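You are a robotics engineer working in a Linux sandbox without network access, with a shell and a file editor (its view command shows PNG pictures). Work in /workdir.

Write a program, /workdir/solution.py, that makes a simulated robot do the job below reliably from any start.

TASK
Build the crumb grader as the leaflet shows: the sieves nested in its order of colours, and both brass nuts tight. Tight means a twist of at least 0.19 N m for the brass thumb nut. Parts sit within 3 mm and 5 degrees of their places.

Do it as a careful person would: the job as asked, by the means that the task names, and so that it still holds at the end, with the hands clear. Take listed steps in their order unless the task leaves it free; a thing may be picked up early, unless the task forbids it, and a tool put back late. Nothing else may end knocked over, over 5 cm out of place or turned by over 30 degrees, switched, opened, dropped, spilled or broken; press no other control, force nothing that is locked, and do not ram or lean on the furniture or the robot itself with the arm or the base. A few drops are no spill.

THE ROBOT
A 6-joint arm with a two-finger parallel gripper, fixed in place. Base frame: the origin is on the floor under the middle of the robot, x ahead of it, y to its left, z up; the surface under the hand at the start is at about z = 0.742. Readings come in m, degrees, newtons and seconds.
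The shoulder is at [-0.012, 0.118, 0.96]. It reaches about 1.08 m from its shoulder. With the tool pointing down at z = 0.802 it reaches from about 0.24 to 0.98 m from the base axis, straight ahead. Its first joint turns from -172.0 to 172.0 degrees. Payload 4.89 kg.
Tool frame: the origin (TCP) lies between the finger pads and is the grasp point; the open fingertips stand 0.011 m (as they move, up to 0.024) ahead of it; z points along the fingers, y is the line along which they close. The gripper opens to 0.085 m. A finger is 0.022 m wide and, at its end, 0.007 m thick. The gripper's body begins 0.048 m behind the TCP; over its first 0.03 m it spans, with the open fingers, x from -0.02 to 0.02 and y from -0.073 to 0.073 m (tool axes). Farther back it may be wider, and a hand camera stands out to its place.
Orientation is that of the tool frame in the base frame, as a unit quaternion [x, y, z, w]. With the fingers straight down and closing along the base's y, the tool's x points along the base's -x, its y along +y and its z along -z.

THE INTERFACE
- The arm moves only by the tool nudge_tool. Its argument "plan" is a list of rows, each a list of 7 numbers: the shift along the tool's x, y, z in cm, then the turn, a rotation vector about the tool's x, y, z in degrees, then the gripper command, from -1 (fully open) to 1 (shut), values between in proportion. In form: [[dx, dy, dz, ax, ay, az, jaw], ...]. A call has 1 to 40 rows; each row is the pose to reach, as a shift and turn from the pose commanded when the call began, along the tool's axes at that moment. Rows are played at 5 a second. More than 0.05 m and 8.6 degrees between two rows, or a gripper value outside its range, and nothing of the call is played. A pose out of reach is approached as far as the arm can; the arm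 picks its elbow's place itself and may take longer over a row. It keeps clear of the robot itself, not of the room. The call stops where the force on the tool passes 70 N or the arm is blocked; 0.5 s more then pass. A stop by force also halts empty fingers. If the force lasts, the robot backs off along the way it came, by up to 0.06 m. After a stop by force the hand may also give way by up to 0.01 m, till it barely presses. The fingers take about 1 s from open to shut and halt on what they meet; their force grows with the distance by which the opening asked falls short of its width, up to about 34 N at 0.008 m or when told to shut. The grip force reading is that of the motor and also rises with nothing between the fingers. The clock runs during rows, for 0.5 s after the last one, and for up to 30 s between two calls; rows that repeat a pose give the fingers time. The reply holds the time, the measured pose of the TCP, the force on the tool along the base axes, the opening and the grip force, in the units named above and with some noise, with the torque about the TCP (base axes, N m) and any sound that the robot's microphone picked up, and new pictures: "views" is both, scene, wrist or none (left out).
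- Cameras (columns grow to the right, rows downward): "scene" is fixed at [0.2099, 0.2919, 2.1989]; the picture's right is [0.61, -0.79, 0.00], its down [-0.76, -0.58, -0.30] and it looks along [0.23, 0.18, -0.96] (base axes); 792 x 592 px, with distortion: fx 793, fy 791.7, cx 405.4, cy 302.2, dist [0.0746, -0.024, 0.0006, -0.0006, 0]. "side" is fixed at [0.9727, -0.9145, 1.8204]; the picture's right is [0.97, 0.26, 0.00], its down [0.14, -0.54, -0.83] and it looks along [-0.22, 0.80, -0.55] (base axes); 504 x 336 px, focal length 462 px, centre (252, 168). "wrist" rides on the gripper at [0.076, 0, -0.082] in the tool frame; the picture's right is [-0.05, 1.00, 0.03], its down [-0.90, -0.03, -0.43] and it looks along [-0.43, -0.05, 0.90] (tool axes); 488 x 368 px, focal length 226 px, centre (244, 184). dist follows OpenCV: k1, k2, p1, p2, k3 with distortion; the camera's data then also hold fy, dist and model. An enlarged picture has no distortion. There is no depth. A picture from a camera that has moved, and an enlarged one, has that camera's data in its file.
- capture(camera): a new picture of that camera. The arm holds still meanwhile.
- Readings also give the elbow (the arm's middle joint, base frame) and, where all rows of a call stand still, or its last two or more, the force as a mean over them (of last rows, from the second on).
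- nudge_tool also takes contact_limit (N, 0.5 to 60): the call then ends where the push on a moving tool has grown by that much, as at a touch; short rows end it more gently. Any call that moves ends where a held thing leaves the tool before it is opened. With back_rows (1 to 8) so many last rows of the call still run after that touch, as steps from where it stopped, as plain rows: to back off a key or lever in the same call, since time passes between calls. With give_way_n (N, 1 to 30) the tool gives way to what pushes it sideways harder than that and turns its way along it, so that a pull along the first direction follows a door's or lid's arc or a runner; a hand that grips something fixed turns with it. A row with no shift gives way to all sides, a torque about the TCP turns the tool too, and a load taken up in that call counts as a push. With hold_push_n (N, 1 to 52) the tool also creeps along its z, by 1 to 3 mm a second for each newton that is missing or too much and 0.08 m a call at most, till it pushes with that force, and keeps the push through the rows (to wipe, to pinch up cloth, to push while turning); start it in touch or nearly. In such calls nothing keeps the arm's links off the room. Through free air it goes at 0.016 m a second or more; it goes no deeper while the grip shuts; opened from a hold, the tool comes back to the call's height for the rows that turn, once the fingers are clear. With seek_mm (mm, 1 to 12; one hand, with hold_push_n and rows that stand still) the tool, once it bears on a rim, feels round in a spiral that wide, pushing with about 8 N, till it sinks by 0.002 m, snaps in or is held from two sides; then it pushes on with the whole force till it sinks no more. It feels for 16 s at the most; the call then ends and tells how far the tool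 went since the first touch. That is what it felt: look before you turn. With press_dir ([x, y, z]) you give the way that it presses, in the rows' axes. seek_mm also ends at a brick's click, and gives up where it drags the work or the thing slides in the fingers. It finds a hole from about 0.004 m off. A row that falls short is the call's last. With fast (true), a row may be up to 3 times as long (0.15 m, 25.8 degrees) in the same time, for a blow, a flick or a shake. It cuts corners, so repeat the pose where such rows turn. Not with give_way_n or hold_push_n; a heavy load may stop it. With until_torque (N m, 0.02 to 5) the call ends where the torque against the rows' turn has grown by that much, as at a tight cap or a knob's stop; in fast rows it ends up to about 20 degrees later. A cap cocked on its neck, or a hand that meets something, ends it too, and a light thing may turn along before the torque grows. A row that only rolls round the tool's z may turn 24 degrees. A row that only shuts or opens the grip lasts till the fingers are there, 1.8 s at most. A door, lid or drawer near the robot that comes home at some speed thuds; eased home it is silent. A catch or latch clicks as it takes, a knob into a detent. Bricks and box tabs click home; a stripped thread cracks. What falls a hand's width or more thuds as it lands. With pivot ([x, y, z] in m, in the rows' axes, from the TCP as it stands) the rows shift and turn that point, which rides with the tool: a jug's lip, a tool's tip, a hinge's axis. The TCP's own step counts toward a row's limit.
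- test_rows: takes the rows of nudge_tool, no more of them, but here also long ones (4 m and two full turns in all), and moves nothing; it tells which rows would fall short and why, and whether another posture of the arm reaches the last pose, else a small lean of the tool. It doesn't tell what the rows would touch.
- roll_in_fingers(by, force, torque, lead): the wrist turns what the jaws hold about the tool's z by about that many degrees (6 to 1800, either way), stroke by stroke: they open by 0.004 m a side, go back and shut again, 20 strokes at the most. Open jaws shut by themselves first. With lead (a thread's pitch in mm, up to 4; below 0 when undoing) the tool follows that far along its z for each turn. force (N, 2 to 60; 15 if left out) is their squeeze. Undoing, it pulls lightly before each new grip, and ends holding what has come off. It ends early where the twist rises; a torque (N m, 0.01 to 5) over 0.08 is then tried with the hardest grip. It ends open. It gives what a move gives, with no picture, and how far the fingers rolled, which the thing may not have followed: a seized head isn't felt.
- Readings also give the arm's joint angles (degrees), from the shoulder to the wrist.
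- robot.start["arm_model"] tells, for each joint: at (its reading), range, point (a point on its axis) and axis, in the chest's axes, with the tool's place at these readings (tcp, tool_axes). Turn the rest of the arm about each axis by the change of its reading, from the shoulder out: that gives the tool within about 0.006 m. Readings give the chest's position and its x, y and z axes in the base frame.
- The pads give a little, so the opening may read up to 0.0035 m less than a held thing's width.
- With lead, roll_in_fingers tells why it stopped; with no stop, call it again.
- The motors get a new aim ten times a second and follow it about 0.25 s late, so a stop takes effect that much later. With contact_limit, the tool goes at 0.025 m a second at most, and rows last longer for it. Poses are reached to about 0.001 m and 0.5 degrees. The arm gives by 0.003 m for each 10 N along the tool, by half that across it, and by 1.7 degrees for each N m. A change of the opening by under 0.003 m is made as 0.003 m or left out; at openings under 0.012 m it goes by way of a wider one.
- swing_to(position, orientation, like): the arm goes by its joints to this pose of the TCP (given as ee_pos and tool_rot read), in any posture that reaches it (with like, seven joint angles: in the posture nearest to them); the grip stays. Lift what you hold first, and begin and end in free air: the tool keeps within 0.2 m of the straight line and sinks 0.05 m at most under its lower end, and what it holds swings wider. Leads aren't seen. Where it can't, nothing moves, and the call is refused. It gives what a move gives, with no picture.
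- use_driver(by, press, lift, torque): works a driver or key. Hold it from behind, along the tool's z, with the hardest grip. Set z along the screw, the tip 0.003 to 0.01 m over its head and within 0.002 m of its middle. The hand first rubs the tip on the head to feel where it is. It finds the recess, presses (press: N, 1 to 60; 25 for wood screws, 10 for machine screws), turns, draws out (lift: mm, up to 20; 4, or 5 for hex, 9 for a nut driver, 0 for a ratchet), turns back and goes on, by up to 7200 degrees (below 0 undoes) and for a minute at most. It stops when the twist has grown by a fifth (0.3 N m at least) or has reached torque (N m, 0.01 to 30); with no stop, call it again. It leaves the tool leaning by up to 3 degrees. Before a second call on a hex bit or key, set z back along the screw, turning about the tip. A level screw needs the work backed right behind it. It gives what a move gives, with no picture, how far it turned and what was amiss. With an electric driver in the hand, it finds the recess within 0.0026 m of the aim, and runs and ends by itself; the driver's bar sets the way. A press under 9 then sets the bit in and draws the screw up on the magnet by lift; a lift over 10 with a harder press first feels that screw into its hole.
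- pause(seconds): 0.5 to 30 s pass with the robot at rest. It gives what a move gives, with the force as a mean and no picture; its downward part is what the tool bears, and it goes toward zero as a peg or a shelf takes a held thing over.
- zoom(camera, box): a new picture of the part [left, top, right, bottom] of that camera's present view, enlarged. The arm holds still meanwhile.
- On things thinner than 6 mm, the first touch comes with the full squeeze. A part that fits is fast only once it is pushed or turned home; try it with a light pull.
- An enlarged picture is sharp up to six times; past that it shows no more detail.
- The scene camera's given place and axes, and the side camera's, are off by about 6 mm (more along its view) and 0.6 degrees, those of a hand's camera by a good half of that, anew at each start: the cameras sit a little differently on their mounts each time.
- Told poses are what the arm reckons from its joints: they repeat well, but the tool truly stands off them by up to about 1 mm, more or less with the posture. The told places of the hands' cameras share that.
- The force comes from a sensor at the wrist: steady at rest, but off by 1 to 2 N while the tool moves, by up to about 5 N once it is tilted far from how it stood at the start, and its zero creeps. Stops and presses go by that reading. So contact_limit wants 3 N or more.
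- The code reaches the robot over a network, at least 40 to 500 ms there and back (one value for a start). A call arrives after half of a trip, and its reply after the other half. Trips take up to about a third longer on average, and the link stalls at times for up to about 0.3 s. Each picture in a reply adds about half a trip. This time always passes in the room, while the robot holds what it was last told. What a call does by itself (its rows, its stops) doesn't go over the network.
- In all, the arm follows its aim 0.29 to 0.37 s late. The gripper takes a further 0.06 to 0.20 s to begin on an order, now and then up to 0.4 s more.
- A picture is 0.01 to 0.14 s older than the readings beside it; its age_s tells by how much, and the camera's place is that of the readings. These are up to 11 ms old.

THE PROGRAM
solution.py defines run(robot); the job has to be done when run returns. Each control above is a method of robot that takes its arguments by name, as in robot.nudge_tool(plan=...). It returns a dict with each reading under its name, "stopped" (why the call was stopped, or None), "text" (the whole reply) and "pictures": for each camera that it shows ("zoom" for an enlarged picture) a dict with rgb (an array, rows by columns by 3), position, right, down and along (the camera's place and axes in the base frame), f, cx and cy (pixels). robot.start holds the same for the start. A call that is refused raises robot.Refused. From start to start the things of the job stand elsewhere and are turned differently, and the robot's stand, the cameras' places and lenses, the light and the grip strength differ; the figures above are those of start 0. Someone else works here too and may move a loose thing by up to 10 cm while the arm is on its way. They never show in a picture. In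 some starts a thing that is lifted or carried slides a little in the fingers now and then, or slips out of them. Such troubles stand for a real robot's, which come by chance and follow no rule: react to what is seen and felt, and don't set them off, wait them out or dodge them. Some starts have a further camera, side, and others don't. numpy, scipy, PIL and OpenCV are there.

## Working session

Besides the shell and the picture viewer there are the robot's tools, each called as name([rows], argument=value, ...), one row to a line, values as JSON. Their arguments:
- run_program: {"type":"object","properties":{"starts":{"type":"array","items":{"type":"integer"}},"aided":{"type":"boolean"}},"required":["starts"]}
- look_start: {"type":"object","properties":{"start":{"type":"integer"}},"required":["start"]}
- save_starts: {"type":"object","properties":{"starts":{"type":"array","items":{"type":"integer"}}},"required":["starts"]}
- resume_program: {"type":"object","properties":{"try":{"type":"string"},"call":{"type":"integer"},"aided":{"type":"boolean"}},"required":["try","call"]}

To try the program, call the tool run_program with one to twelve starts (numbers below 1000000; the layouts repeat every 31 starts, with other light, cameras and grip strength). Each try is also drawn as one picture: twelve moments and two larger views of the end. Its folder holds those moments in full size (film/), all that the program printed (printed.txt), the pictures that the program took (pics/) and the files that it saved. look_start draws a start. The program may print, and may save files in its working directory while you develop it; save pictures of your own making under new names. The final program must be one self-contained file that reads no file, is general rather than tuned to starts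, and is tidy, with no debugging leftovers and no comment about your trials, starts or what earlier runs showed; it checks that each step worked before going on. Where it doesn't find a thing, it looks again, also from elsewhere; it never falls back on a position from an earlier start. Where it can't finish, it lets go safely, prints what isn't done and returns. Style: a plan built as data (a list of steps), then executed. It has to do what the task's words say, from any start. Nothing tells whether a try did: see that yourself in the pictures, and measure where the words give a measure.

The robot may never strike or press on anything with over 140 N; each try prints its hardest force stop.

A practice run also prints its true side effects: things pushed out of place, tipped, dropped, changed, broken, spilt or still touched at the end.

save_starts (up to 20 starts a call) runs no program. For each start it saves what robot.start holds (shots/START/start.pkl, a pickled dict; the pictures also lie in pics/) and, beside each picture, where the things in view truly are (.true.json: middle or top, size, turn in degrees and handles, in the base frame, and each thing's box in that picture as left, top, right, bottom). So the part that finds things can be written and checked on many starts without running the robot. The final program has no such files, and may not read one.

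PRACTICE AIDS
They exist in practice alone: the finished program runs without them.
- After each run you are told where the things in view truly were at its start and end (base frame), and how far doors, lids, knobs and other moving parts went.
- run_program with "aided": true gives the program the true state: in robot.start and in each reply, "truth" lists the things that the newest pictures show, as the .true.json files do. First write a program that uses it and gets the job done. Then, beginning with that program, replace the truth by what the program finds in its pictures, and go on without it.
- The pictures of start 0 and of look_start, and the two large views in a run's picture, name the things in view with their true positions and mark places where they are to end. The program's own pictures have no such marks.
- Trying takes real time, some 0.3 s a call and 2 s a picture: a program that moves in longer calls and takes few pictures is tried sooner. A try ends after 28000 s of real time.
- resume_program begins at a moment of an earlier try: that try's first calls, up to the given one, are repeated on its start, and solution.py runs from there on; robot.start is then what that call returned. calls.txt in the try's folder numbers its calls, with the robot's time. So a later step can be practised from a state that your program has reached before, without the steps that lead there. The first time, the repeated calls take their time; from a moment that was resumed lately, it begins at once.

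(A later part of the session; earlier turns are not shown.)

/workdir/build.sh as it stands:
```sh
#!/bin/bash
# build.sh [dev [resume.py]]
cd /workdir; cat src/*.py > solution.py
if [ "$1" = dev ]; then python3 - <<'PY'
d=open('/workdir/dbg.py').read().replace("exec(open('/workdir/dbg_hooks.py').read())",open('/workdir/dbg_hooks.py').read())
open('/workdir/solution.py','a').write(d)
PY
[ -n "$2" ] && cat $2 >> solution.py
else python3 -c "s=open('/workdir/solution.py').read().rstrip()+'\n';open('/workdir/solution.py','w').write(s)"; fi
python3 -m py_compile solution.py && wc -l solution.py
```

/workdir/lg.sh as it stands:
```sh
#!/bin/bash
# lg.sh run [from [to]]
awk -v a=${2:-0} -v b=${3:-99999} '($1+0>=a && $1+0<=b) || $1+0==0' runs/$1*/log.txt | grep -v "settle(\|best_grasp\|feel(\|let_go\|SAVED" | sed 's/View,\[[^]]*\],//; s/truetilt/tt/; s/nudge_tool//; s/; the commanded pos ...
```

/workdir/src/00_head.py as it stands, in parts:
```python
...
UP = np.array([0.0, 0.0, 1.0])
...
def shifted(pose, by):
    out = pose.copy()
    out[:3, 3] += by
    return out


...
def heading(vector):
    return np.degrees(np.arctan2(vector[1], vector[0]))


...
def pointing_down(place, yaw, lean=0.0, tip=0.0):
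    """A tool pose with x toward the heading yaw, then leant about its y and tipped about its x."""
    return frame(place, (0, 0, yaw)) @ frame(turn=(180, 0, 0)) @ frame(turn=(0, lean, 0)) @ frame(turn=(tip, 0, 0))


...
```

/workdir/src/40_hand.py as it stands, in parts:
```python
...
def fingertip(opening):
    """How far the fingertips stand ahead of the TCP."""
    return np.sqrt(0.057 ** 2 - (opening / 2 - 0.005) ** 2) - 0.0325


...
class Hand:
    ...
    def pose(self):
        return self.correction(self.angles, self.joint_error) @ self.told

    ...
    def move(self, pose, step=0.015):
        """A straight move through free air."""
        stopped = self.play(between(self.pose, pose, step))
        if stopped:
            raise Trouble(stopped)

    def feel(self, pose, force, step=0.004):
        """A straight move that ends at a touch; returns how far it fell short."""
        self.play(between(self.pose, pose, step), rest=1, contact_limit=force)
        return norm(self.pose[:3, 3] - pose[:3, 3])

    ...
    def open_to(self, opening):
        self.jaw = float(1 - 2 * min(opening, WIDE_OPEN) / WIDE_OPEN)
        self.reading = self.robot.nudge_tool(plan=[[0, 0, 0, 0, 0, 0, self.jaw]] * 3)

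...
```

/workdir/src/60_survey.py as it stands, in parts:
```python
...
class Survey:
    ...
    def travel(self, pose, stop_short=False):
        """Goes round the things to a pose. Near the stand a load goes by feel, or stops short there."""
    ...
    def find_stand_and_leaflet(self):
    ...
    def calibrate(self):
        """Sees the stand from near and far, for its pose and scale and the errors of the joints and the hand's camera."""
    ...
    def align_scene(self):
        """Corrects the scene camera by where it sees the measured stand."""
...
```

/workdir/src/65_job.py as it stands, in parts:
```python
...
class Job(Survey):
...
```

run_program(starts=[1,2,3,4,5,6,7,8], aided=true)

```text
start 1: the program ran to its end; ended at 837 s after 389 calls; force stops 0; side effects: none; picture: runs/019_start1/film.png
truly, at the start (base frame, m): sieve stand middle [0.423, 0.481, 0.821], turned -164.0 degrees; bottom pan middle [0.421, 0.232, 0.758], turned -105.0 degrees; blue sieve middle [0.264, 0.586, 0.758], turned -62.0 degrees; green sieve middle [0.655, -0.017, 0.758], turned 98.0 degrees; yellow sieve middle [0.466, 0.85, 0.758], turned 154.0 degrees; red sieve middle [0.751, 0.18, 0.758], turned 15.0 degrees; sieve lid middle [0.136, 0.689, 0.759], turned -127.0 degrees; clamp bar middle [0.367, 0.722, 0.748], turned -121.0 degrees; brass thumb nut middle [0.648, 0.232, 0.753], turned 133.0 degrees; brass thumb nut middle [0.853, 0.436, 0.753], turned -74.0 degrees; grader leaflet middle [0.672, 0.637, 0.88], turned -51.0 degrees
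truly, at the end (base frame, m): sieve stand middle [0.424, 0.48, 0.821], turned -165.0 degrees; bottom pan middle [0.424, 0.481, 0.775], turned -99.0 degrees; blue sieve middle [0.424, 0.48, 0.797], turned -97.0 degrees; green sieve middle [0.423, 0.48, 0.82], turned 153.0 degrees; yellow sieve middle [0.424, 0.479, 0.842], turned 99.0 degrees; red sieve middle [0.423, 0.48, 0.864], turned 50.0 degrees; sieve lid middle [0.423, 0.48, 0.887], turned -162.0 degrees; clamp bar middle [0.423, 0.48, 0.886], turned -165.0 degrees; brass thumb nut middle [0.361, 0.463, 0.9], turned -135.0 degrees; brass thumb nut middle [0.487, 0.497, 0.9], turned 36.0 degrees
try the first nut again: the fingers met something on their way to the first nut
The grader is built and both nuts are tight.

start 2: the program ran to its end; ended at 799 s after 348 calls; force stops 0; side effects: none; picture: runs/019_start2/film.png
truly, at the start (base frame, m): sieve stand middle [0.612, 0.21, 0.824], turned -106.0 degrees; bottom pan middle [1.007, 0.208, 0.759], turned 106.0 degrees; blue sieve middle [0.481, 0.465, 0.759], turned -38.0 degrees; green sieve middle [0.886, -0.016, 0.759], turned 123.0 degrees; yellow sieve middle [0.499, 0.62, 0.759], turned 171.0 degrees; red sieve middle [0.69, 0.003, 0.759], turned -105.0 degrees; sieve lid middle [0.327, 0.774, 0.76], turned -43.0 degrees; clamp bar middle [0.344, 0.343, 0.749], turned 138.0 degrees; brass thumb nut middle [0.771, 0.204, 0.754], turned 29.0 degrees; brass thumb nut middle [0.695, -0.135, 0.754], turned -166.0 degrees
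truly, at the end (base frame, m): sieve stand middle [0.611, 0.21, 0.824], turned -106.0 degrees; bottom pan middle [0.612, 0.21, 0.776], turned 61.0 degrees; blue sieve middle [0.611, 0.21, 0.799], turned -44.0 degrees; green sieve middle [0.611, 0.21, 0.822], turned 157.0 degrees; yellow sieve middle [0.611, 0.21, 0.845], turned 125.0 degrees; red sieve middle [0.611, 0.21, 0.868], turned -71.0 degrees; sieve lid middle [0.61, 0.211, 0.892], turned -99.0 degrees; clamp bar middle [0.611, 0.211, 0.891], turned 74.0 degrees; brass thumb nut middle [0.63, 0.275, 0.905], turned -104.0 degrees; brass thumb nut middle [0.592, 0.146, 0.905], turned -170.0 degrees
The grader is built and both nuts are tight.

start 3: the program ran to its end; ended at 934 s after 358 calls; force stops 0; side effects: none; picture: runs/019_start3/film.png
truly, at the start (base frame, m): sieve stand middle [0.206, 0.508, 0.83], turned 152.0 degrees; bottom pan middle [-0.045, 0.771, 0.762], turned 145.0 degrees; blue sieve middle [0.809, 0.125, 0.762], turned -8.0 degrees; green sieve middle [0.644, 0.306, 0.762], turned -173.0 degrees; yellow sieve middle [0.11, 0.709, 0.762], turned -140.0 degrees; red sieve middle [0.474, 0.516, 0.762], turned -121.0 degrees; sieve lid middle [0.336, 0.656, 0.763], turned -58.0 degrees; clamp bar middle [0.245, 0.942, 0.752], turned 158.0 degrees; brass thumb nut middle [0.774, 0.537, 0.756], turned 19.0 degrees; brass thumb nut middle [0.771, 0.427, 0.756], turned 165.0 degrees
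truly, at the end (base frame, m): sieve stand middle [0.207, 0.507, 0.83], turned 152.0 degrees; bottom pan middle [0.206, 0.506, 0.78], turned 36.0 degrees; blue sieve middle [0.206, 0.506, 0.804], turned 13.0 degrees; green sieve middle [0.206, 0.506, 0.828], turned -161.0 degrees; yellow sieve middle [0.206, 0.506, 0.852], turned 170.0 degrees; red sieve middle [0.207, 0.507, 0.876], turned -79.0 degrees; sieve lid middle [0.207, 0.506, 0.9], turned -56.0 degrees; clamp bar middle [0.206, 0.507, 0.899], turned 152.0 degrees; brass thumb nut middle [0.145, 0.54, 0.913], turned 49.0 degrees; brass thumb nut middle [0.268, 0.473, 0.914], turned -134.0 degrees
The grader is built and both nuts are tight.

start 4: the program ran to its end; ended at 845 s after 358 calls; force stops 0; side effects: none; picture: runs/019_start4/film.png
truly, at the start (base frame, m): sieve stand middle [0.624, 0.009, 0.826], turned 69.0 degrees; bottom pan middle [0.628, 0.197, 0.764], turned -70.0 degrees; blue sieve middle [0.483, 0.542, 0.764], turned -81.0 degrees; green sieve middle [0.83, 0.233, 0.764], turned 33.0 degrees; yellow sieve middle [0.656, -0.385, 0.764], turned 79.0 degrees; red sieve middle [0.518, -0.169, 0.764], turned -170.0 degrees; sieve lid middle [0.93, -0.416, 0.764], turned 104.0 degrees; clamp bar middle [0.917, 0.43, 0.754], turned -122.0 degrees; brass thumb nut middle [0.696, -0.231, 0.758], turned 105.0 degrees; brass thumb nut middle [0.73, -0.124, 0.758], turned -63.0 degrees
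truly, at the end (base frame, m): sieve stand middle [0.624, 0.009, 0.826], turned 69.0 degrees; bottom pan middle [0.624, 0.01, 0.78], turned -23.0 degrees; blue sieve middle [0.624, 0.009, 0.802], turned 167.0 degrees; green sieve middle [0.624, 0.009, 0.824], turned 52.0 degrees; yellow sieve middle [0.624, 0.01, 0.847], turned 138.0 degrees; red sieve middle [0.624, 0.01, 0.869], turned -131.0 degrees; sieve lid middle [0.624, 0.01, 0.891], turned 123.0 degrees; clamp bar middle [0.624, 0.01, 0.89], turned -111.0 degrees; brass thumb nut middle [0.647, 0.069, 0.904], turned -84.0 degrees; brass thumb nut middle [0.601, -0.051, 0.904], turned 174.0 degrees
The grader is built and both nuts are tight.

start 5: the program ran to its end; ended at 948 s after 411 calls; force stops 0; side effects: none; picture: runs/019_start5/film.png
truly, at the start (base frame, m): sieve stand middle [0.782, -0.118, 0.83], turned 154.0 degrees; bottom pan middle [0.645, -0.648, 0.765], turned 76.0 degrees; blue sieve middle [0.764, 0.039, 0.765], turned 71.0 degrees; green sieve middle [0.956, 0.35, 0.765], turned 25.0 degrees; yellow sieve middle [0.739, 0.191, 0.765], turned -118.0 degrees; red sieve middle [0.918, -0.445, 0.765], turned 86.0 degrees; sieve lid middle [0.751, -0.435, 0.765], turned -96.0 degrees; clamp bar middle [0.896, 0.185, 0.755], turned 168.0 degrees; brass thumb nut middle [0.645, -0.337, 0.759], turned -135.0 degrees; brass thumb nut middle [0.906, -0.6, 0.759], turned -106.0 degrees
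truly, at the end (base frame, m): sieve stand middle [0.782, -0.118, 0.83], turned 154.0 degrees; bottom pan middle [0.783, -0.118, 0.782], turned 109.0 degrees; blue sieve middle [0.782, -0.117, 0.805], turned 56.0 degrees; green sieve middle [0.782, -0.118, 0.828], turned 30.0 degrees; yellow sieve middle [0.782, -0.118, 0.851], turned -145.0 degrees; red sieve middle [0.783, -0.118, 0.874], turned 131.0 degrees; sieve lid middle [0.782, -0.119, 0.897], turned -72.0 degrees; clamp bar middle [0.782, -0.118, 0.896], turned 154.0 degrees; brass thumb nut middle [0.722, -0.088, 0.91], turned -175.0 degrees; brass thumb nut middle [0.842, -0.148, 0.91], turned 20.0 degrees
seat the blue sieve: the blue sieve is not in the fingers as it should be
try the second nut again: the fingers met something on their way to the second nut
The grader is built and both nuts are tight.

start 6: the program ran to its end; ended at 992 s after 383 calls; force stops 0; side effects: none; picture: runs/019_start6/film.png
truly, at the start (base frame, m): sieve stand middle [0.733, 0.101, 0.83], turned 82.0 degrees; bottom pan middle [0.697, -0.085, 0.764], turned -98.0 degrees; blue sieve middle [0.549, -0.142, 0.764], turned -68.0 degrees; green sieve middle [0.573, 0.187, 0.764], turned 69.0 degrees; yellow sieve middle [0.624, 0.57, 0.764], turned 173.0 degrees; red sieve middle [0.742, 0.355, 0.764], turned 123.0 degrees; sieve lid middle [0.691, -0.353, 0.764], turned 30.0 degrees; clamp bar middle [0.799, 0.502, 0.754], turned -28.0 degrees; brass thumb nut middle [0.867, -0.368, 0.758], turned 20.0 degrees; brass thumb nut middle [0.805, -0.061, 0.758], turned 45.0 degrees
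truly, at the end (base frame, m): sieve stand middle [0.731, 0.102, 0.83], turned 79.0 degrees; bottom pan middle [0.731, 0.102, 0.781], turned 3.0 degrees; blue sieve middle [0.731, 0.102, 0.805], turned -8.0 degrees; green sieve middle [0.731, 0.102, 0.828], turned 98.0 degrees; yellow sieve middle [0.73, 0.102, 0.852], turned 153.0 degrees; red sieve middle [0.73, 0.103, 0.875], turned 132.0 degrees; sieve lid middle [0.73, 0.102, 0.899], turned 60.0 degrees; clamp bar middle [0.73, 0.102, 0.898], turned -101.0 degrees; brass thumb nut middle [0.744, 0.169, 0.912], turned -55.0 degrees; brass thumb nut middle [0.718, 0.035, 0.913], turned 140.0 degrees
The grader is built and both nuts are tight.

start 7: the program ran to its end; ended at 857 s after 386 calls; force stops 0; side effects: none; picture: runs/019_start7/film.png
truly, at the start (base frame, m): sieve stand middle [0.768, 0.06, 0.828], turned -84.0 degrees; bottom pan middle [0.909, -0.099, 0.762], turned -177.0 degrees; blue sieve middle [0.74, 0.492, 0.762], turned -75.0 degrees; green sieve middle [1.023, -0.432, 0.762], turned 79.0 degrees; yellow sieve middle [0.786, -0.302, 0.762], turned 55.0 degrees; red sieve middle [0.859, 0.292, 0.762], turned 97.0 degrees; sieve lid middle [0.707, 0.219, 0.763], turned -78.0 degrees; clamp bar middle [0.998, 0.276, 0.752], turned -122.0 degrees; brass thumb nut middle [0.942, 0.112, 0.756], turned 132.0 degrees; brass thumb nut middle [0.887, -0.441, 0.756], turned -33.0 degrees
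truly, at the end (base frame, m): sieve stand middle [0.767, 0.059, 0.828], turned -86.0 degrees; bottom pan middle [0.766, 0.058, 0.78], turned 118.0 degrees; blue sieve middle [0.767, 0.058, 0.803], turned -142.0 degrees; green sieve middle [0.768, 0.059, 0.826], turned 154.0 degrees; yellow sieve middle [0.768, 0.059, 0.849], turned 66.0 degrees; red sieve middle [0.767, 0.059, 0.872], turned 62.0 degrees; sieve lid middle [0.767, 0.059, 0.896], turned -94.0 degrees; clamp bar middle [0.766, 0.059, 0.895], turned -85.0 degrees; brass thumb nut middle [0.772, -0.009, 0.909], turned -156.0 degrees; brass thumb nut middle [0.762, 0.126, 0.909], turned -1.0 degrees
The grader is built and both nuts are tight.

start 8: the program ran to its end; ended at 781 s after 345 calls; force stops 0; side effects: none; picture: runs/019_start8/film.png
truly, at the start (base frame, m): sieve stand middle [0.796, 0.111, 0.818], turned 0.0 degrees; bottom pan middle [1.0, -0.254, 0.751], turned 81.0 degrees; blue sieve middle [0.695, 0.271, 0.751], turned -73.0 degrees; green sieve middle [0.712, 0.441, 0.751], turned 110.0 degrees; yellow sieve middle [0.812, -0.06, 0.751], turned -120.0 degrees; red sieve middle [0.781, -0.328, 0.751], turned 42.0 degrees; sieve lid middle [0.709, 0.623, 0.751], turned -16.0 degrees; clamp bar middle [0.922, 0.525, 0.74], turned 169.0 degrees; brass thumb nut middle [0.779, -0.213, 0.745], turned 123.0 degrees; brass thumb nut middle [0.863, -0.214, 0.745], turned -175.0 degrees
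truly, at the end (base frame, m): sieve stand middle [0.796, 0.11, 0.818], turned 0.0 degrees; bottom pan middle [0.796, 0.11, 0.769], turned 151.0 degrees; blue sieve middle [0.796, 0.11, 0.792], turned -83.0 degrees; green sieve middle [0.796, 0.11, 0.816], turned 80.0 degrees; yellow sieve middle [0.796, 0.111, 0.839], turned -111.0 degrees; red sieve middle [0.796, 0.111, 0.863], turned 71.0 degrees; sieve lid middle [0.795, 0.11, 0.887], turned -46.0 degrees; clamp bar middle [0.796, 0.11, 0.886], turned -180.0 degrees; brass thumb nut middle [0.726, 0.11, 0.901], turned -28.0 degrees; brass thumb nut middle [0.865, 0.11, 0.901], turned 41.0 degrees
The grader is built and both nuts are tight.
```

```bash
cd /workdir; W=330 ./lg.sh 019_start1 320 400; ls runs/019_start1 | head -5; cat runs/019_start1/printed.txt
```

```text
 320 659.6 . {'contact_limit': 5} z920.2 F [0.1, -0.9, 0.2] T [0.14, 0.01, 0.03] op42.6 g 0.0 
 325 666.5 . {'until_torque': 0.12} z920.2 F [0.3, 0.4, 0.5] T [0.04, -0.08, -0.15] op24.7 g 31.2 stopped in row 2: the torque grew by the amount asked
 329 671.8 . {'until_torque': 0.12} z920.3 F [-0.4, -0.2, 0.1] T [0.23, -0.04, -0.13] op24.7 g 30.5 stopped in row 2: the torque grew by the amount asked
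 331 673.6 fit_loose share 0.92
 331 673.6 measure(first nut,View) -> True in stand [0.3 -0.3 -0.8|yaw0.0 tilt0.8] ERR [-0.1 0.8 0.1] tt 0 yaw 81.0
 331 673.6 tighten(first nut,tuple)
 336 696.6 . roll_in_fingers {'by': 270, 'lead': np.float64(1.1649605727469174), 'torque': 0.3, 'force': 30} z920.0 F [-0.4, -0.5, -0.1] T [0.1, -0.05, 0.01] op38.4 g 0.1 mean force: [-0.26, -0.67, 0.01] / fingers rolled: 40.0 / strokes: 2 / stopped: the twist at the wrist rose to the torque asked for
 336 696.6 tighten(second nut,tuple)
 340 701.9 check_stand 0.98 [-0.1 -0.2 0.0|yaw0.1 tilt0.0]
 341 704.8 . {'contact_limit': 5} z919.6 F [0.1, -0.5, 0.0] T [0.09, 0.01, 0.01] op42.6 g 0.0 
 345 723.0 . roll_in_fingers {'by': 270, 'lead': np.float64(1.1649605727469174), 'torque': 0.3, 'force': 30} z919.8 F [-0.3, -0.5, 0.1] T [0.07, -0.04, 0.04] op38.4 g 0.1 mean force: [-0.13, -0.47, 0.12] / fingers rolled: 20.0 / strokes: 2 / stopped: the twist at the wrist rose to the torque asked for
 345 723.0 tighten(first nut,tuple)
 349 728.3 check_stand 0.00 [0.0 0.0 0.0|yaw-0.0 tilt0.0]
 351 730.5 check_stand 0.59 [-0.4 -0.0 0.0|yaw0.1 tilt0.0]
 351 730.5 check_stand 0.37 [-28.5 -27.9 0.0|yaw90.2 tilt0.0]
 351 730.5 check_stand 0.30 [-49.6 11.2 0.0|yaw157.4 tilt0.0]
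 353 733.7 check_stand 1.00 [0.2 -0.7 0.0|yaw-0.3 tilt0.0]
 353 733.7 check_stand 0.31 [-28.4 27.4 0.0|yaw89.6 tilt0.0]
 353 733.7 check_stand 0.33 [-59.3 -23.7 0.0|yaw23.2 tilt0.0]
 355 737.5 check_stand 1.00 [0.4 -0.1 0.0|yaw-0.8 tilt0.0]
 355 737.5 check_stand 0.92 [27.0 32.0 0.0|yaw91.5 tilt0.0]
 355 737.5 check_stand 0.40 [-139.1 -13.7 0.0|yaw15.3 tilt0.0]
 357 742.0 check_stand 0.99 [-0.8 -0.3 0.0|yaw0.5 tilt0.0]
 357 742.0 check_stand 0.53 [26.7 -26.1 0.0|yaw88.9 tilt0.0]
 357 742.0 check_stand 0.51 [13.5 -82.4 0.0|yaw78.3 tilt0.0]
 359 745.8 check_stand 0.08 [145.2 32.8 0.0|yaw114.3 tilt0.0]
 361 749.4 check_stand 0.95 [0.1 -0.5 0.0|yaw0.0 tilt0.0]
 361 749.4 check_stand 0.82 [31.6 -0.8 0.0|yaw-1.0 tilt0.0]
 361 749.4 check_stand 0.51 [-32.5 27.0 0.0|yaw89.8 tilt0.0]
 363 753.6 check_stand 1.00 [-0.6 -2.0 0.0|yaw-1.5 tilt0.0]
 363 753.6 check_stand 0.91 [17.9 -38.6 0.0|yaw91.9 tilt0.0]
 363 753.6 check_stand 0.36 [-30.1 34.9 0.0|yaw94.8 tilt0.0]
 364 761.6 . {'contact_limit': 5} z969.6 F [0.0, -0.2, 0.2] T [0.04, -0.01, 0.03] op42.6 g 0.1 
 365 769.1 . {'contact_limit': 5} z944.5 F [0.1, -0.6, -0.3] T [0.08, 0.02, 0.03] op42.6 g 0.0 
 366 774.9 . {'contact_limit': 5} z927.7 F [0.0, -1.0, 0.0] T [0.15, -0.01, 0.02] op42.6 g 0.0 stopped in row 26: the force on the tool changed by as much as was asked; the commanded pose now lies on the row's line, as far along as the tool got
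 366 774.9 !! tighten(first nut,tuple) the fingers met something on their way to the first nut
 366 774.9 recover()
 367 777.5 . {'contact_limit': 8} z957.7 F [0.0, -0.5, -0.1] T [0.09, -0.01, 0.02] op42.6 g 0.0 
 367 777.5 tighten(first nut,tuple)
 371 782.0 check_stand 1.00 [1.2 0.2 0.0|yaw0.4 tilt0.0]
 372 784.9 . {'contact_limit': 5} z921.4 F [-0.1, -0.7, 0.3] T [0.12, -0.02, 0.02] op42.6 g 0.0 
 377 804.8 . roll_in_fingers {'by': 270, 'lead': np.float64(1.1649605727469174), 'torque': 0.26, 'force': 30} z921.4 F [-0.1, -0.8, -0.2] T [0.12, -0.02, 0.02] op39.1 g 0.0 mean force: [0.05, -0.84, -0.26] / fingers rolled: 0.0 / strokes: 2 / stopped: the twist at the wrist rose to the torque asked for
 377 804.8 tighten(second nut,tuple)
 381 810.1 check_stand 0.98 [0.1 0.1 0.0|yaw0.1 tilt0.0]
 382 813.1 . {'contact_limit': 5} z920.9 F [0.3, -0.8, 0.2] T [0.13, 0.01, 0.03] op42.6 g 0.1 
 386 830.4 . roll_in_fingers {'by': 270, 'lead': np.float64(1.1649605727469174), 'torque': 0.26, 'force': 30} z921.2 F [0.2, -0.7, 0.0] T [0.11, 0.01, 0.02] op38.4 g 0.1 mean force: [-0.05, -0.81, -0.05] / fingers rolled: 0.0 / strokes: 2 / stopped: the twist at the wrist rose to the torque asked for
 386 830.4 withdraw()
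 387 833.4 . {'contact_limit': 8} z961.4 F [0.3, -0.9, -0.4] T [0.14, 0.04, -0.01] op42.6 g 0.1 
 389 836.4 END cpu 39
calls.txt
film
film.png
log.txt
o029_001.jpg
try the first nut again: the fingers met something on their way to the first nut
The grader is built and both nuts are tight.
```

View /workdir/runs/019_start1/film.png

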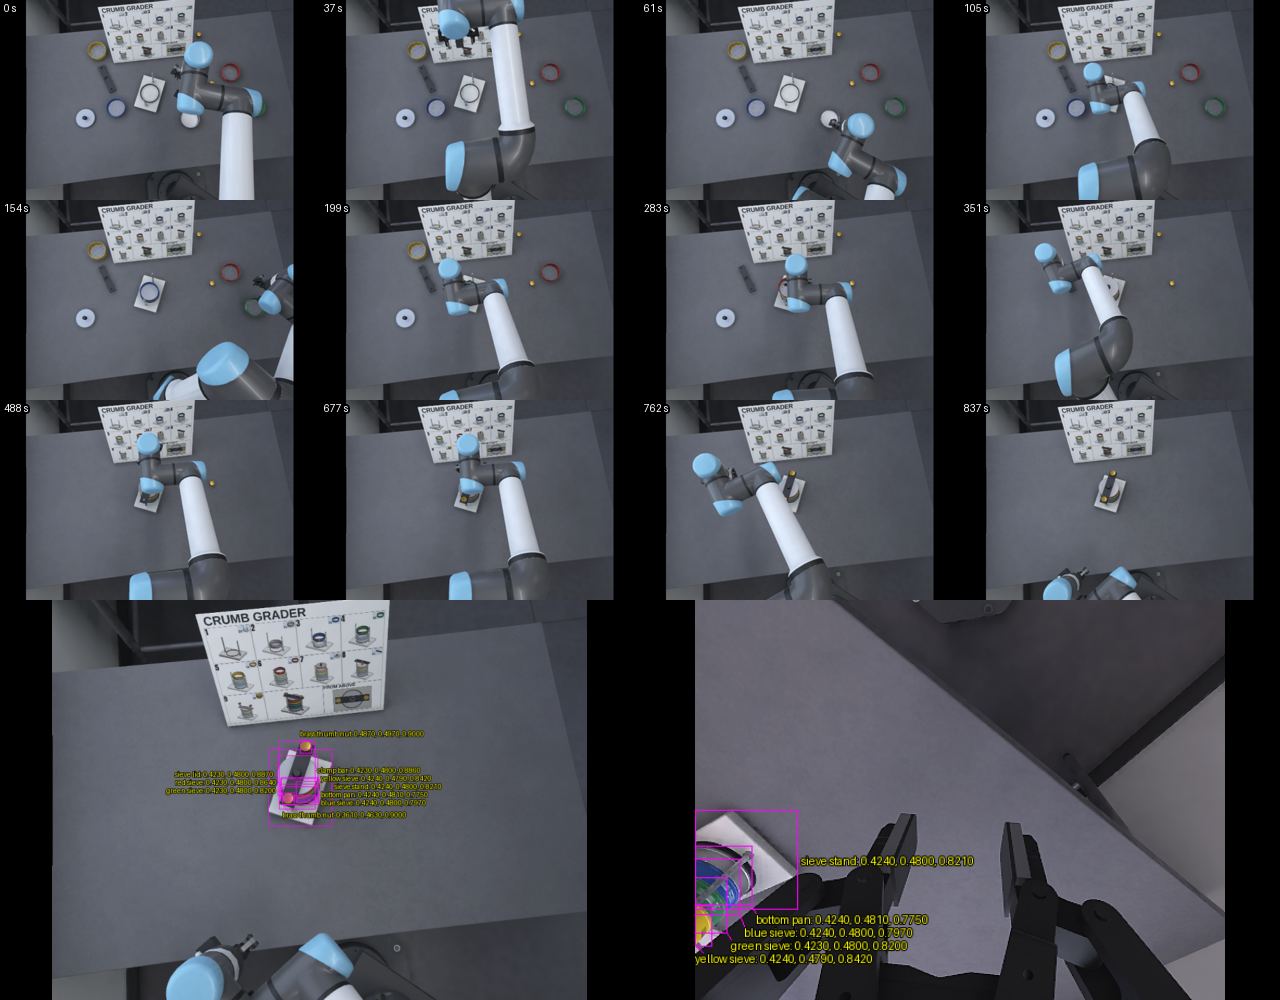

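```bash
cd /workdir && cat > ev.sh <<'E'
#!/bin/bash
# ev.sh RUNPREFIX : unusual events
for d in runs/$1*; do echo "== $d"; grep -E "!!|search\(|set_aside\(|drag\(|sound|left the tool|-> False|Traceback|check_stand 0\.[0-7]|fit_loose share 0\.[0-6]" $d/log.txt | grep -v "^ *[12][0-9] .*spot" | sed 's/View,\[[^]]*\],//; s/truetilt/tt/; s/nudge_tool//; s/; the commanded pose is now the measured one//; s/ cpu0.[0-9]//; s/  */ /g' | cut -c1-${W:-170} | head -${N:-14}; done
E
chmod +x ev.sh; ./ev.sh 019; for d in runs/019*; do echo $d; grep roll_in $d/log.txt | sed "s/.*'torque': \([0-9.]*\).*rolled: \([0-9.]*\).*strokes: \([0-9]*\).*stopped: \(.*\)/\1 \2 \3 \4/" | tr '\n' '|'| sed 's/the twist at the wrist rose to the torque asked for/OK/g'; echo; done
```

```text
== runs/019_start1
 207 402.5 set_aside()
 349 728.3 check_stand 0.00 [0.0 0.0 0.0|yaw-0.0 tilt0.0]
 351 730.5 check_stand 0.59 [-0.4 -0.0 0.0|yaw0.1 tilt0.0]
 351 730.5 check_stand 0.37 [-28.5 -27.9 0.0|yaw90.2 tilt0.0]
 351 730.5 check_stand 0.30 [-49.6 11.2 0.0|yaw157.4 tilt0.0]
 353 733.7 check_stand 0.31 [-28.4 27.4 0.0|yaw89.6 tilt0.0]
 353 733.7 check_stand 0.33 [-59.3 -23.7 0.0|yaw23.2 tilt0.0]
 355 737.5 check_stand 0.40 [-139.1 -13.7 0.0|yaw15.3 tilt0.0]
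 357 742.0 check_stand 0.53 [26.7 -26.1 0.0|yaw88.9 tilt0.0]
 357 742.0 check_stand 0.51 [13.5 -82.4 0.0|yaw78.3 tilt0.0]
 359 745.8 check_stand 0.08 [145.2 32.8 0.0|yaw114.3 tilt0.0]
 361 749.4 check_stand 0.51 [-32.5 27.0 0.0|yaw89.8 tilt0.0]
 363 753.6 check_stand 0.36 [-30.1 34.9 0.0|yaw94.8 tilt0.0]
 366 774.9 !! tighten(first nut,tuple) the fingers met something on their way to the first nut
== runs/019_start2
== runs/019_start3
 180 425.7 drag(clamp bar,[243.5 941.5 776.1|yaw20.0 tilt28.0],[-0.0566 -0.0566 0. ])
== runs/019_start4
 167 352.7 drag(clamp bar,[914.9 430.3 779.5|yaw0.0 tilt28.0],[-0.08 0. 0. ])
== runs/019_start5
 60 132.1 fit_loose share 0.30
 60 132.1 !! measure_grip() the blue sieve is not in the fingers as it should be
 62 137.0 !! take(blue sieve) the blue sieve is not in the fingers as it should be
 62 137.0 !! stack(blue sieve,[0.0 0.0 40.3|yaw0.0 tilt0.0]) the blue sieve is not in the fingers as it should be
 66 144.0 spot(blue sieve,0.0250,0.0010) -> False [764.0 39.9 749.6|yaw0.0 tilt0.1]
 66 144.0 search(blue sieve)
 274 553.9 set_aside()
 389 885.0 check_stand 0.00 [0.8 -0.0 0.0|yaw0.0 tilt0.0]
 391 887.0 check_stand 0.52 [0.4 -0.5 0.0|yaw0.0 tilt0.0]
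 391 887.0 check_stand 0.10 [42.8 13.4 0.0|yaw24.2 tilt0.0]
 391 887.0 check_stand 0.34 [29.2 -23.6 0.0|yaw-90.1 tilt0.0]
 393 890.3 check_stand 0.27 [26.2 -22.9 0.0|yaw-86.7 tilt0.0]
 395 894.1 check_stand 0.40 [-26.9 -35.7 0.0|yaw-88.7 tilt0.0]
 395 894.1 check_stand 0.57 [-3.9 -85.1 0.0|yaw-5.9 tilt0.0]
== runs/019_start6
 212 488.7 spot(first nut,0.0250,0.0010) -> False [865.7 -364.2 748.7|yaw0.0 tilt0.0]
 212 488.7 search(first nut)
== runs/019_start7
 181 368.3 drag(clamp bar,[997.1 276.6 777.1|yaw-20.0 tilt28.0],[-0.1063 0.0285 0. ])
 223 455.1 set_aside()
== runs/019_start8
 165 335.9 drag(clamp bar,[921.1 523.6 766.0|yaw40.0 tilt28.0],[-0.14 0. 0. ])
runs/019_start1
0.3 40.0 2 OK|0.3 20.0 2 OK|0.26 0.0 2 OK|0.26 0.0 2 OK|
runs/019_start2
0.3 237.0 4 OK|0.3 189.0 4 OK|0.26 0.0 2 OK|0.26 0.0 2 OK|
runs/019_start3
0.3 100.0 3 OK|0.3 104.0 3 OK|0.26 0.0 2 OK|0.26 7.0 2 OK|
runs/019_start4
 318  713.3   . roll_in_fingers {'by': 270, 'lead': np.float64(1.153661938558935), 'torque': 0.3, 'force': 30} z924.3 F [-1.4, -0.2, -0.9] T [0.03, -0.19, 0.02] op37.6 g 0.0 mean force: [-1.59, -0.24, -0.77] / fingers rolled: 270.0 / strokes: 3|0.3 46.0 2 OK| 331  766.4   . roll_in_fingers {'by': 270, 'lead': np.float64(1.153661938558935), 'torque': 0.3, 'force': 30} z924.6 F [-1.1, -0.2, -0.1] T [0.03, -0.14, 0.01] op38.0 g 0.2 mean force: [-1.05, -0.1, -0.02] / fingers rolled: 270.0 / strokes: 3|0.3 31.0 2 OK|0.26 0.0 2 OK|0.26 0.0 2 OK|
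runs/019_start5
 354  747.1   . roll_in_fingers {'by': 270, 'lead': np.float64(1.1983916302633653), 'torque': 0.3, 'force': 30} z931.6 F [0.1, 0.4, 0.1] T [-0.04, 0.01, 0.01] op39.6 g 0.3 mean force: [0.14, 0.59, 0.05] / fingers rolled: 270.0 / strokes: 3| 358  771.9   . roll_in_fingers {'by': 270, 'lead': np.float64(1.1983916302633653), 'torque': 0.3, 'force': 30} z931.2 F [0.5, 0.0, 0.3] T [0.02, 0.06, -0.01] op39.6 g 0.1 mean force: [0.52, -0.14, 0.41] / fingers rolled: 270.0 / strokes: 3|0.26 14.0 2 OK| 372  823.8   . roll_in_fingers {'by': 270, 'lead': np.float64(1.1983916302633653), 'torque': 0.3, 'force': 30} z930.2 F [0.7, -0.2, -0.2] T [0.03, 0.09, -0.01] op40.5 g 0.0 mean force: [0.53, -0.04, -0.26] / fingers rolled: 270.0 / strokes: 3|0.3 151.0 4 OK|0.26 0.0 2 OK|0.26 0.0 2 OK|
runs/019_start6
 340  812.3   . roll_in_fingers {'by': 270, 'lead': np.float64(1.2232684373859617), 'torque': 0.3, 'force': 30} z933.8 F [0.6, -0.2, -0.7] T [0.03, 0.06, 0.02] op40.8 g 0.0 mean force: [0.36, -0.06, -0.58] / fingers rolled: 270.0 / strokes: 3| 344  837.6   . roll_in_fingers {'by': 270, 'lead': np.float64(1.2232684373859617), 'torque': 0.3, 'force': 30} z933.7 F [0.6, -0.3, 0.2] T [0.07, 0.09, 0.05] op40.8 g 0.0 mean force: [0.27, -0.26, 0.0] / fingers rolled: 270.0 / strokes: 3|0.26 46.0 2 OK| 358  895.9   . roll_in_fingers {'by': 270, 'lead': np.float64(1.2232684373859617), 'torque': 0.3, 'force': 30} z933.4 F [0.2, -0.6, 0.1] T [0.08, 0.03, 0.03] op39.2 g 0.1 mean force: [0.34, -0.59, -0.02] / fingers rolled: 270.0 / strokes: 3|0.3 175.0 4 OK|0.26 0.0 2 OK|0.26 0.0 2 OK|
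runs/019_start7
0.3 102.0 3 OK|0.3 108.0 3 OK|0.26 0.0 2 OK|0.26 0.0 2 OK|
runs/019_start8
0.3 37.0 2 OK|0.3 0.0 2 OK|0.26 0.0 2 OK|0.26 0.0 2 OK|
```

```bash
cd /workdir && W=210 ./lg.sh 019_start5 50 80; echo; W=210 ./lg.sh 019_start5 262 388 | grep -v "fit_loose"
```

```text
 52 118.9 spot(blue sieve,0.0250,0.0010) -> True [764.0 39.8 749.6|yaw0.0 tilt0.0]ERR [-0. 0.8 -0.7] tt 0 yaw 71.0
 56 127.5 . {'contact_limit': 5} z786.2 F [-1.0, -0.5, 0.3] T [0.07, -0.15, 0.01] op21.9 g 0.2 
 60 132.1 fit_loose share 0.30
 60 132.1 !! measure_grip() the blue sieve is not in the fingers as it should be
 62 137.0 !! take(blue sieve) the blue sieve is not in the fingers as it should be
 62 137.0 !! stack(blue sieve,[0.0 0.0 40.3|yaw0.0 tilt0.0]) the blue sieve is not in the fingers as it should be
 62 137.0 recover()
 63 139.6 . {'contact_limit': 8} z856.4 F [-0.5, -0.1, -0.2] T [0.01, -0.08, -0.01] op18.0 g 0.0 
 63 139.6 stack(blue sieve,[0.0 0.0 40.3|yaw0.0 tilt0.0])
 63 139.6 take(blue sieve)
 66 144.0 spot(blue sieve,0.0250,0.0010) -> False [764.0 39.9 749.6|yaw0.0 tilt0.1]
 66 144.0 search(blue sieve)
 67 144.0 spot(blue sieve,0.2000,0.0030) -> True [699.1 83.9 749.6|yaw0.0 tilt0.0]ERR [ 0.1 0.9 -0.7] tt 0 yaw 71.0
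 69 146.8 spot(blue sieve,0.0250,0.0010) -> True [698.3 83.5 749.6|yaw0.0 tilt0.0]ERR [-0.7 0.5 -0.7] tt 0 yaw 71.0
 73 155.6 . {'contact_limit': 5} z785.3 F [-1.2, 0.2, 0.7] T [-0.03, -0.16, 0.0] op21.6 g 0.1 
 76 158.9 fit_loose share 0.97
 76 158.9 measure_grip() -> None grip[0.6 47.3 37.0|yaw165.1 tilt0.3] op4.1 ERR [-0.6 1.1 -1. ] tt 0 yaw 72.0
 77 161.6 put()
 79 163.6 fit_loose share 0.96
 79 163.6 measure_grip() -> None grip[0.7 47.1 37.1|yaw165.1 tilt0.3] op4.1 ERR [-0.4 1.1 -0.3] tt 0 yaw 72.0
 80 167.2 . {'contact_limit': 6} z839.4 F [-0.6, 0.0, -1.3] T [-0.05, -0.06, 0.0] op4.1 g 31.5 mean force: [-0.46, -0.03, -1.32]

 263 531.2 measure(first nut,View) -> True in stand [0.3 0.5 0.9|yaw-0.0 tilt0.6] ERR [-0.1 1.3 -0.9] tt 0 yaw -1.0
 263 531.2 start_nut(second nut,[-67.1 0.0 158.2|yaw0.0 tilt0.0])
 263 531.2 take(second nut)
 266 539.2 spot(second nut,0.0250,0.0010) -> True [905.9 -598.6 749.6|yaw0.0 tilt0.0]ERR [-0.1 1.4 -0.3] tt 0 yaw -106.0
 270 547.4 . {'contact_limit': 5} z777.3 F [-0.8, 0.1, 1.4] T [-0.04, -0.03, -0.01] op42.3 g 0.1 
 273 550.7 measure_grip() -> None grip[6.7 -0.1 30.9|yaw162.1 tilt36.0] op26.4 ERR [ 1.2 0.9 -1. ] tt 0 yaw -106.0
 274 553.9 put()
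 274 553.9 set_aside()
 276 556.9 measure_grip() -> None grip[6.3 -0.3 31.0|yaw162.1 tilt36.0] op26.4 ERR [ 0.9 0.6 -1.4] tt 0 yaw -107.0
 277 560.9 . {'contact_limit': 4} z786.5 F [-0.8, 0.4, 0.8] T [-0.07, -0.02, -0.04] op26.4 g 34.2 
 278 563.7 . {'contact_limit': 3} z777.5 F [-1.2, -0.6, 2.9] T [-0.1, -0.1, -0.02] op26.4 g 35.1 
 280 567.2 take(second nut)
 283 573.0 spot(second nut,0.0250,0.0010) -> True [752.1 -521.5 749.6|yaw-0.0 tilt0.0]ERR [ 0.1 0.5 -0.3] tt 0 yaw -106.0
 287 581.2 . {'contact_limit': 5} z779.3 F [-0.1, -0.2, -0.1] T [0.02, -0.02, 0.01] op42.0 g 0.0 
 292 587.2 measure_grip() -> None grip[-0.1 0.0 30.3|yaw-135.0 tilt0.3] op26.4 ERR [ 0.6 0.7 -0.4] tt 0 yaw -106.0
 293 589.5 put()
 295 594.6 measure_grip() -> None grip[-0.7 0.1 30.7|yaw-135.0 tilt0.2] op26.4 ERR [ 0. 0.9 -1.1] tt 1 yaw -82.0
 297 600.9 . {'contact_limit': 6} z951.9 F [0.1, -0.5, -0.4] T [0.08, -0.01, 0.0] op26.4 g 34.4 mean force: [0.06, -0.32, -0.41]
 298 600.9 measure_grip() -> None grip[-0.4 -0.2 30.6|yaw-135.0 tilt0.2] op26.4 ERR [ 0.3 1.1 -0.5] tt 0 yaw -82.0
 299 600.9 check_stand 0.98 [-0.3 -0.1 0.0|yaw-0.2 tilt0.0]
 300 603.0 . {'contact_limit': 6} z944.3 F [0.0, 0.2, -0.1] T [-0.02, -0.01, 0.01] op26.4 g 35.2 mean force: [0.1, 0.04, -0.38]
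 302 606.2 . {'contact_limit': 4} z938.9 F [-0.6, -0.3, 0.2] T [0.06, -0.14, -0.01] op26.4 g 35.1 stopped in row 6: the force on the tool changed by as much as was asked; the commanded pose now lies on the row'
 303 613.7 . {'hold_push_n': 4} z938.2 F [0.0, -0.1, 2.9] T [0.0, -0.1, 0.01] op26.4 g 35.1 mean force: [-0.23, -0.45, 3.38]
 305 617.9 run_down(second nut,0.1516)
 312 632.9 . {'until_torque': 0.12} z935.2 F [-0.3, 0.4, -0.5] T [-0.02, -0.08, 0.03] op26.4 g 35.0 
 316 644.3 . {'until_torque': 0.12} z934.3 F [-0.3, 0.1, 0.0] T [0.01, -0.03, 0.0] op26.4 g 34.9 
 320 655.5 . {'until_torque': 0.12} z933.5 F [-0.5, 0.1, 0.0] T [0.01, -0.06, 0.01] op26.4 g 34.7 
 324 667.1 . {'until_torque': 0.12} z932.5 F [0.2, 0.1, 0.1] T [0.0, 0.03, 0.02] op26.4 g 34.6 
 328 678.6 . {'until_torque': 0.12} z931.4 F [-0.5, -0.8, 0.3] T [0.09, 0.02, 0.01] op26.4 g 34.9 
 332 689.4 . {'until_torque': 0.12} z930.6 F [0.7, -0.1, -0.1] T [0.02, 0.1, 0.01] op26.4 g 34.8 
 334 691.1 measure(second nut,View) -> True in stand [0.7 0.3 0.9|yaw-0.0 tilt0.8] ERR [ 0.8 2. -0.8] tt 0 yaw 98.0
 334 691.1 run_down(first nut,0.1514)
 338 696.6 check_stand 1.00 [0.0 0.3 0.0|yaw0.2 tilt0.0]
 339 699.6 . {'contact_limit': 5} z932.7 F [0.1, 0.5, 0.7] T [-0.07, -0.01, 0.02] op42.3 g 0.0 
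 344 711.6 . {'until_torque': 0.12} z931.2 F [0.2, 0.0, -0.4] T [-0.03, 0.01, 0.01] op26.0 g 35.0 
 348 720.6 . {'until_torque': 0.12} z931.0 F [1.1, 0.0, 0.0] T [0.0, 0.13, 0.02] op26.0 g 34.4 
 350 722.4 measure(first nut,View) -> True in stand [0.1 0.2 1.2|yaw-0.0 tilt0.1] ERR [-0.1 1. -0.7] tt 0 yaw 13.0
 350 722.4 tighten(first nut,tuple)
 354 747.1 . roll_in_fingers {'by': 270, 'lead': np.float64(1.1983916302633653), 'torque': 0.3, 'force': 30} z931.6 F [0.1, 0.4, 0.1] T [-0.04, 0.01, 0.01] op39.6 g 0.3 mean force: [0.14, 0.59, 0.05] / fingers 
 358 771.9 . roll_in_fingers {'by': 270, 'lead': np.float64(1.1983916302633653), 'torque': 0.3, 'force': 30} z931.2 F [0.5, 0.0, 0.3] T [0.02, 0.06, -0.01] op39.6 g 0.1 mean force: [0.52, -0.14, 0.41] / fingers
 363 791.6 . roll_in_fingers {'by': 270, 'lead': np.float64(1.1983916302633653), 'torque': 0.26, 'force': 30} z931.9 F [-0.6, -0.1, 0.2] T [0.03, -0.1, -0.01] op39.9 g 0.1 mean force: [-0.59, -0.22, 0.25] / fin
 363 791.6 tighten(second nut,tuple)
 367 797.0 check_stand 1.00 [0.3 -0.4 0.0|yaw-0.1 tilt0.0]
 368 800.0 . {'contact_limit': 5} z931.9 F [-0.5, 0.2, 0.2] T [-0.02, -0.07, 0.01] op42.8 g 0.1 
 372 823.8 . roll_in_fingers {'by': 270, 'lead': np.float64(1.1983916302633653), 'torque': 0.3, 'force': 30} z930.2 F [0.7, -0.2, -0.2] T [0.03, 0.09, -0.01] op40.5 g 0.0 mean force: [0.53, -0.04, -0.26] / fing
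 376 854.6 . roll_in_fingers {'by': 270, 'lead': np.float64(1.1983916302633653), 'torque': 0.3, 'force': 30} z931.6 F [-0.6, -0.8, -0.3] T [0.12, -0.09, -0.01] op39.9 g 0.0 mean force: [-0.42, -0.69, -0.26] / f
 376 854.6 tighten(first nut,tuple)
 380 859.9 check_stand 1.00 [-0.3 -0.1 0.0|yaw-0.1 tilt0.0]
 381 862.9 . {'contact_limit': 5} z931.4 F [-0.2, -0.5, -0.3] T [0.07, -0.04, 0.0] op42.8 g 0.0 
 385 879.7 . roll_in_fingers {'by': 270, 'lead': np.float64(1.1983916302633653), 'torque': 0.26, 'force': 30} z931.8 F [0.0, -0.4, 0.3] T [0.06, -0.01, 0.0] op39.6 g 0.1 mean force: [0.01, -0.45, 0.33] / finger
 385 879.7 tighten(second nut,tuple)
```

```bash
cd /workdir && for s in 6 7; do W=190 ./lg.sh 019_start$s 200 400 | grep -E "check_stand|roll_in|start_nut|run_down|tighten|hold_push|measure\(" | sed "s/'lead': np.float64([0-9.]*), //"; echo; done
```

```text
 209 480.5 measure(clamp bar,View) -> True in stand [0.3 0.5 -0.3|yaw-0.2 tilt0.1] ERR [ 0.2 0.5 -0.9] tt 0 yaw -98.0
 209 480.5 start_nut(first nut,[68.5 0.0 161.5|yaw0.0 tilt0.0])
 234 528.4 check_stand 0.96 [0.5 0.3 0.0|yaw0.0 tilt0.0]
 242 547.9 . {'hold_push_n': 4} z940.8 F [0.2, -0.1, 2.4] T [0.02, 0.02, 0.07] op26.8 g 66.0 mean force: [-0.12, -0.25, 2.99]
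 244 552.3 run_down(first nut,0.1557)
 267 617.3 measure(first nut,View) -> True in stand [0.5 0.4 1.0|yaw-0.0 tilt0.7] ERR [ 0.9 0.5 -0.3] tt 0 yaw 171.0
 267 617.3 start_nut(second nut,[-68.5 0.0 161.5|yaw0.0 tilt0.0])
 284 654.1 check_stand 0.98 [0.4 -0.5 0.0|yaw-0.1 tilt0.0]
 288 667.7 . {'hold_push_n': 4} z940.4 F [-0.7, -1.1, 2.6] T [0.11, -0.01, 0.04] op26.0 g 66.0 mean force: [-1.24, -1.66, 3.12]
 290 672.0 run_down(second nut,0.1547)
 320 753.1 measure(second nut,View) -> True in stand [0.2 -0.5 0.9|yaw0.0 tilt0.8] ERR [ 0.1 0.2 -0.4] tt 0 yaw -85.0
 320 753.1 run_down(first nut,0.1545)
 324 759.2 check_stand 0.98 [-0.1 -0.3 0.0|yaw-0.1 tilt0.0]
 336 786.4 measure(first nut,View) -> True in stand [0.3 -0.2 1.4|yaw-0.0 tilt0.5] ERR [ 0.1 0.1 -0.1] tt 0 yaw -175.0
 336 786.4 tighten(first nut,tuple)
 340 812.3 . roll_in_fingers {'by': 270, 'torque': 0.3, 'force': 30} z933.8 F [0.6, -0.2, -0.7] T [0.03, 0.06, 0.02] op40.8 g 0.0 mean force: [0.36, -
 344 837.6 . roll_in_fingers {'by': 270, 'torque': 0.3, 'force': 30} z933.7 F [0.6, -0.3, 0.2] T [0.07, 0.09, 0.05] op40.8 g 0.0 mean force: [0.27, -0
 350 863.5 . roll_in_fingers {'by': 270, 'torque': 0.26, 'force': 30} z934.3 F [0.8, -0.1, 0.0] T [0.01, 0.11, 0.01] op40.8 g 0.1 mean force: [0.71, -
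 350 863.5 tighten(second nut,tuple)
 354 869.1 check_stand 1.00 [0.7 -0.8 0.0|yaw0.2 tilt0.0]
 358 895.9 . roll_in_fingers {'by': 270, 'torque': 0.3, 'force': 30} z933.4 F [0.2, -0.6, 0.1] T [0.08, 0.03, 0.03] op39.2 g 0.1 mean force: [0.34, -0
 362 932.4 . roll_in_fingers {'by': 270, 'torque': 0.3, 'force': 30} z933.6 F [0.4, -0.7, 0.0] T [0.11, 0.04, 0.03] op39.6 g 0.0 mean force: [0.58, -0
 362 932.4 tighten(first nut,tuple)
 366 938.1 check_stand 0.98 [0.2 0.9 0.0|yaw-1.2 tilt0.0]
 371 958.6 . roll_in_fingers {'by': 270, 'torque': 0.26, 'force': 30} z932.6 F [0.3, -0.3, 0.3] T [0.07, 0.02, 0.04] op40.8 g 0.1 mean force: [0.22, -
 371 958.6 tighten(second nut,tuple)
 375 964.3 check_stand 0.95 [-0.3 2.1 0.0|yaw-1.9 tilt0.0]
 380 985.5 . roll_in_fingers {'by': 270, 'torque': 0.26, 'force': 30} z933.4 F [1.0, 0.2, 0.1] T [-0.02, 0.11, 0.04] op40.8 g 0.0 mean force: [0.8, 0.

 206 423.3 check_stand 1.00 [0.1 0.0 0.0|yaw-0.0 tilt0.0]
 212 435.6 measure(clamp bar,View) -> True in stand [0.8 0.7 0.0|yaw0.0 tilt0.0] ERR [-0.3 0.4 -0.8] tt 0 yaw -84.0
 212 435.6 start_nut(first nut,[67.8 0.0 159.8|yaw0.0 tilt0.0])
 247 500.9 check_stand 0.82 [1.3 0.1 0.0|yaw-0.0 tilt0.0]
 251 513.3 . {'hold_push_n': 4} z935.6 F [-0.5, -0.8, 0.9] T [0.14, -0.15, 0.01] op25.8 g 83.5 mean force: [-0.23, -0.86, 2.05]
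 253 517.6 run_down(first nut,0.1541)
 276 579.5 measure(first nut,View) -> True in stand [0.3 0.5 0.2|yaw-0.0 tilt0.9] ERR [-0.2 0.6 -0.6] tt 0 yaw 121.0
 276 579.5 start_nut(second nut,[-67.8 0.0 159.8|yaw0.0 tilt0.0])
 294 615.1 check_stand 0.99 [0.1 -0.0 0.0|yaw-0.1 tilt0.0]
 298 627.5 . {'hold_push_n': 4} z935.6 F [-1.9, -0.5, 5.2] T [-0.38, -0.45, -0.03] op26.9 g 83.9 mean force: [-0.24, -1.29, 3.57]
 300 632.3 run_down(second nut,0.1531)
 327 706.4 measure(second nut,View) -> True in stand [0.2 -0.2 -0.0|yaw-0.0 tilt0.7] ERR [ 0.2 0.1 -0.7] tt 0 yaw -12.0
 327 706.4 run_down(first nut,0.1529)
 331 711.6 check_stand 0.99 [-0.3 0.3 0.0|yaw0.0 tilt0.0]
 346 741.3 measure(first nut,View) -> True in stand [-0.5 0.2 -0.1|yaw0.0 tilt0.2] ERR [ 0.4 -0.1 -1. ] tt 0 yaw 136.0
 346 741.3 tighten(first nut,tuple)
 350 763.0 . roll_in_fingers {'by': 270, 'torque': 0.3, 'force': 30} z928.6 F [0.0, -1.3, 2.2] T [0.18, 0.01, 0.0] op38.8 g 0.2 mean force: [-0.25, -0
 350 763.0 tighten(second nut,tuple)
 354 768.0 check_stand 1.00 [0.6 -0.0 0.0|yaw0.1 tilt0.0]
 360 793.8 . roll_in_fingers {'by': 270, 'torque': 0.3, 'force': 30} z929.5 F [-0.6, -0.7, 0.5] T [0.1, -0.1, -0.01] op40.5 g 0.1 mean force: [-0.76, 
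 360 793.8 tighten(first nut,tuple)
 364 798.8 check_stand 0.96 [-1.3 1.4 0.0|yaw-1.2 tilt0.0]
 369 818.8 . roll_in_fingers {'by': 270, 'torque': 0.26, 'force': 30} z928.1 F [-1.0, -0.2, 0.8] T [0.05, -0.14, -0.02] op39.4 g 0.0 mean force: [-0.8
 369 818.8 tighten(second nut,tuple)
 373 823.8 check_stand 1.00 [0.1 0.1 0.0|yaw-0.4 tilt0.0]
 383 849.8 . roll_in_fingers {'by': 270, 'torque': 0.26, 'force': 30} z929.5 F [-0.5, -1.1, 1.0] T [0.15, -0.06, 0.0] op38.8 g 0.0 mean force: [-0.44,
```

```bash
cd /workdir && cat > r_push.py <<'E'
def _run(robot):
    job=Job(robot)
    job.find_stand_and_leaflet(); job.calibrate(); job.align_scene()
    hand=job.hand; st=job.stand
    hand.open_to(0)
    b=heading(st.place-hand.arm.base)+170
    way=st.pose[:3,1]*np.sign(st.pose[:3,1]@(st.place-job.leaflet.place))
    yaw=min((heading(way)+180*k for k in range(-3,4)),key=lambda y:abs(y-b))
    P=pointing_down(st.place+(19.5*st.shape.mm+fingertip(0))*UP+0.03*way,yaw)
    job.travel(shifted(P,0.2*UP)); hand.feel(P,5)
    F=[]
    for k in range(12):
        hand.move(shifted(P,0.002*(k+1)*way)); F.append(round(float(np.dot(hand.reading['contact_force'],-way)),1))
        if F[-1]>40: break
    print('push',F)
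    hand.move(shifted(hand.pose,-0.008*way)); hand.move(shifted(hand.pose,0.2*UP))
E
./build.sh dev r_push.py
```

```text
1822 solution.py
```

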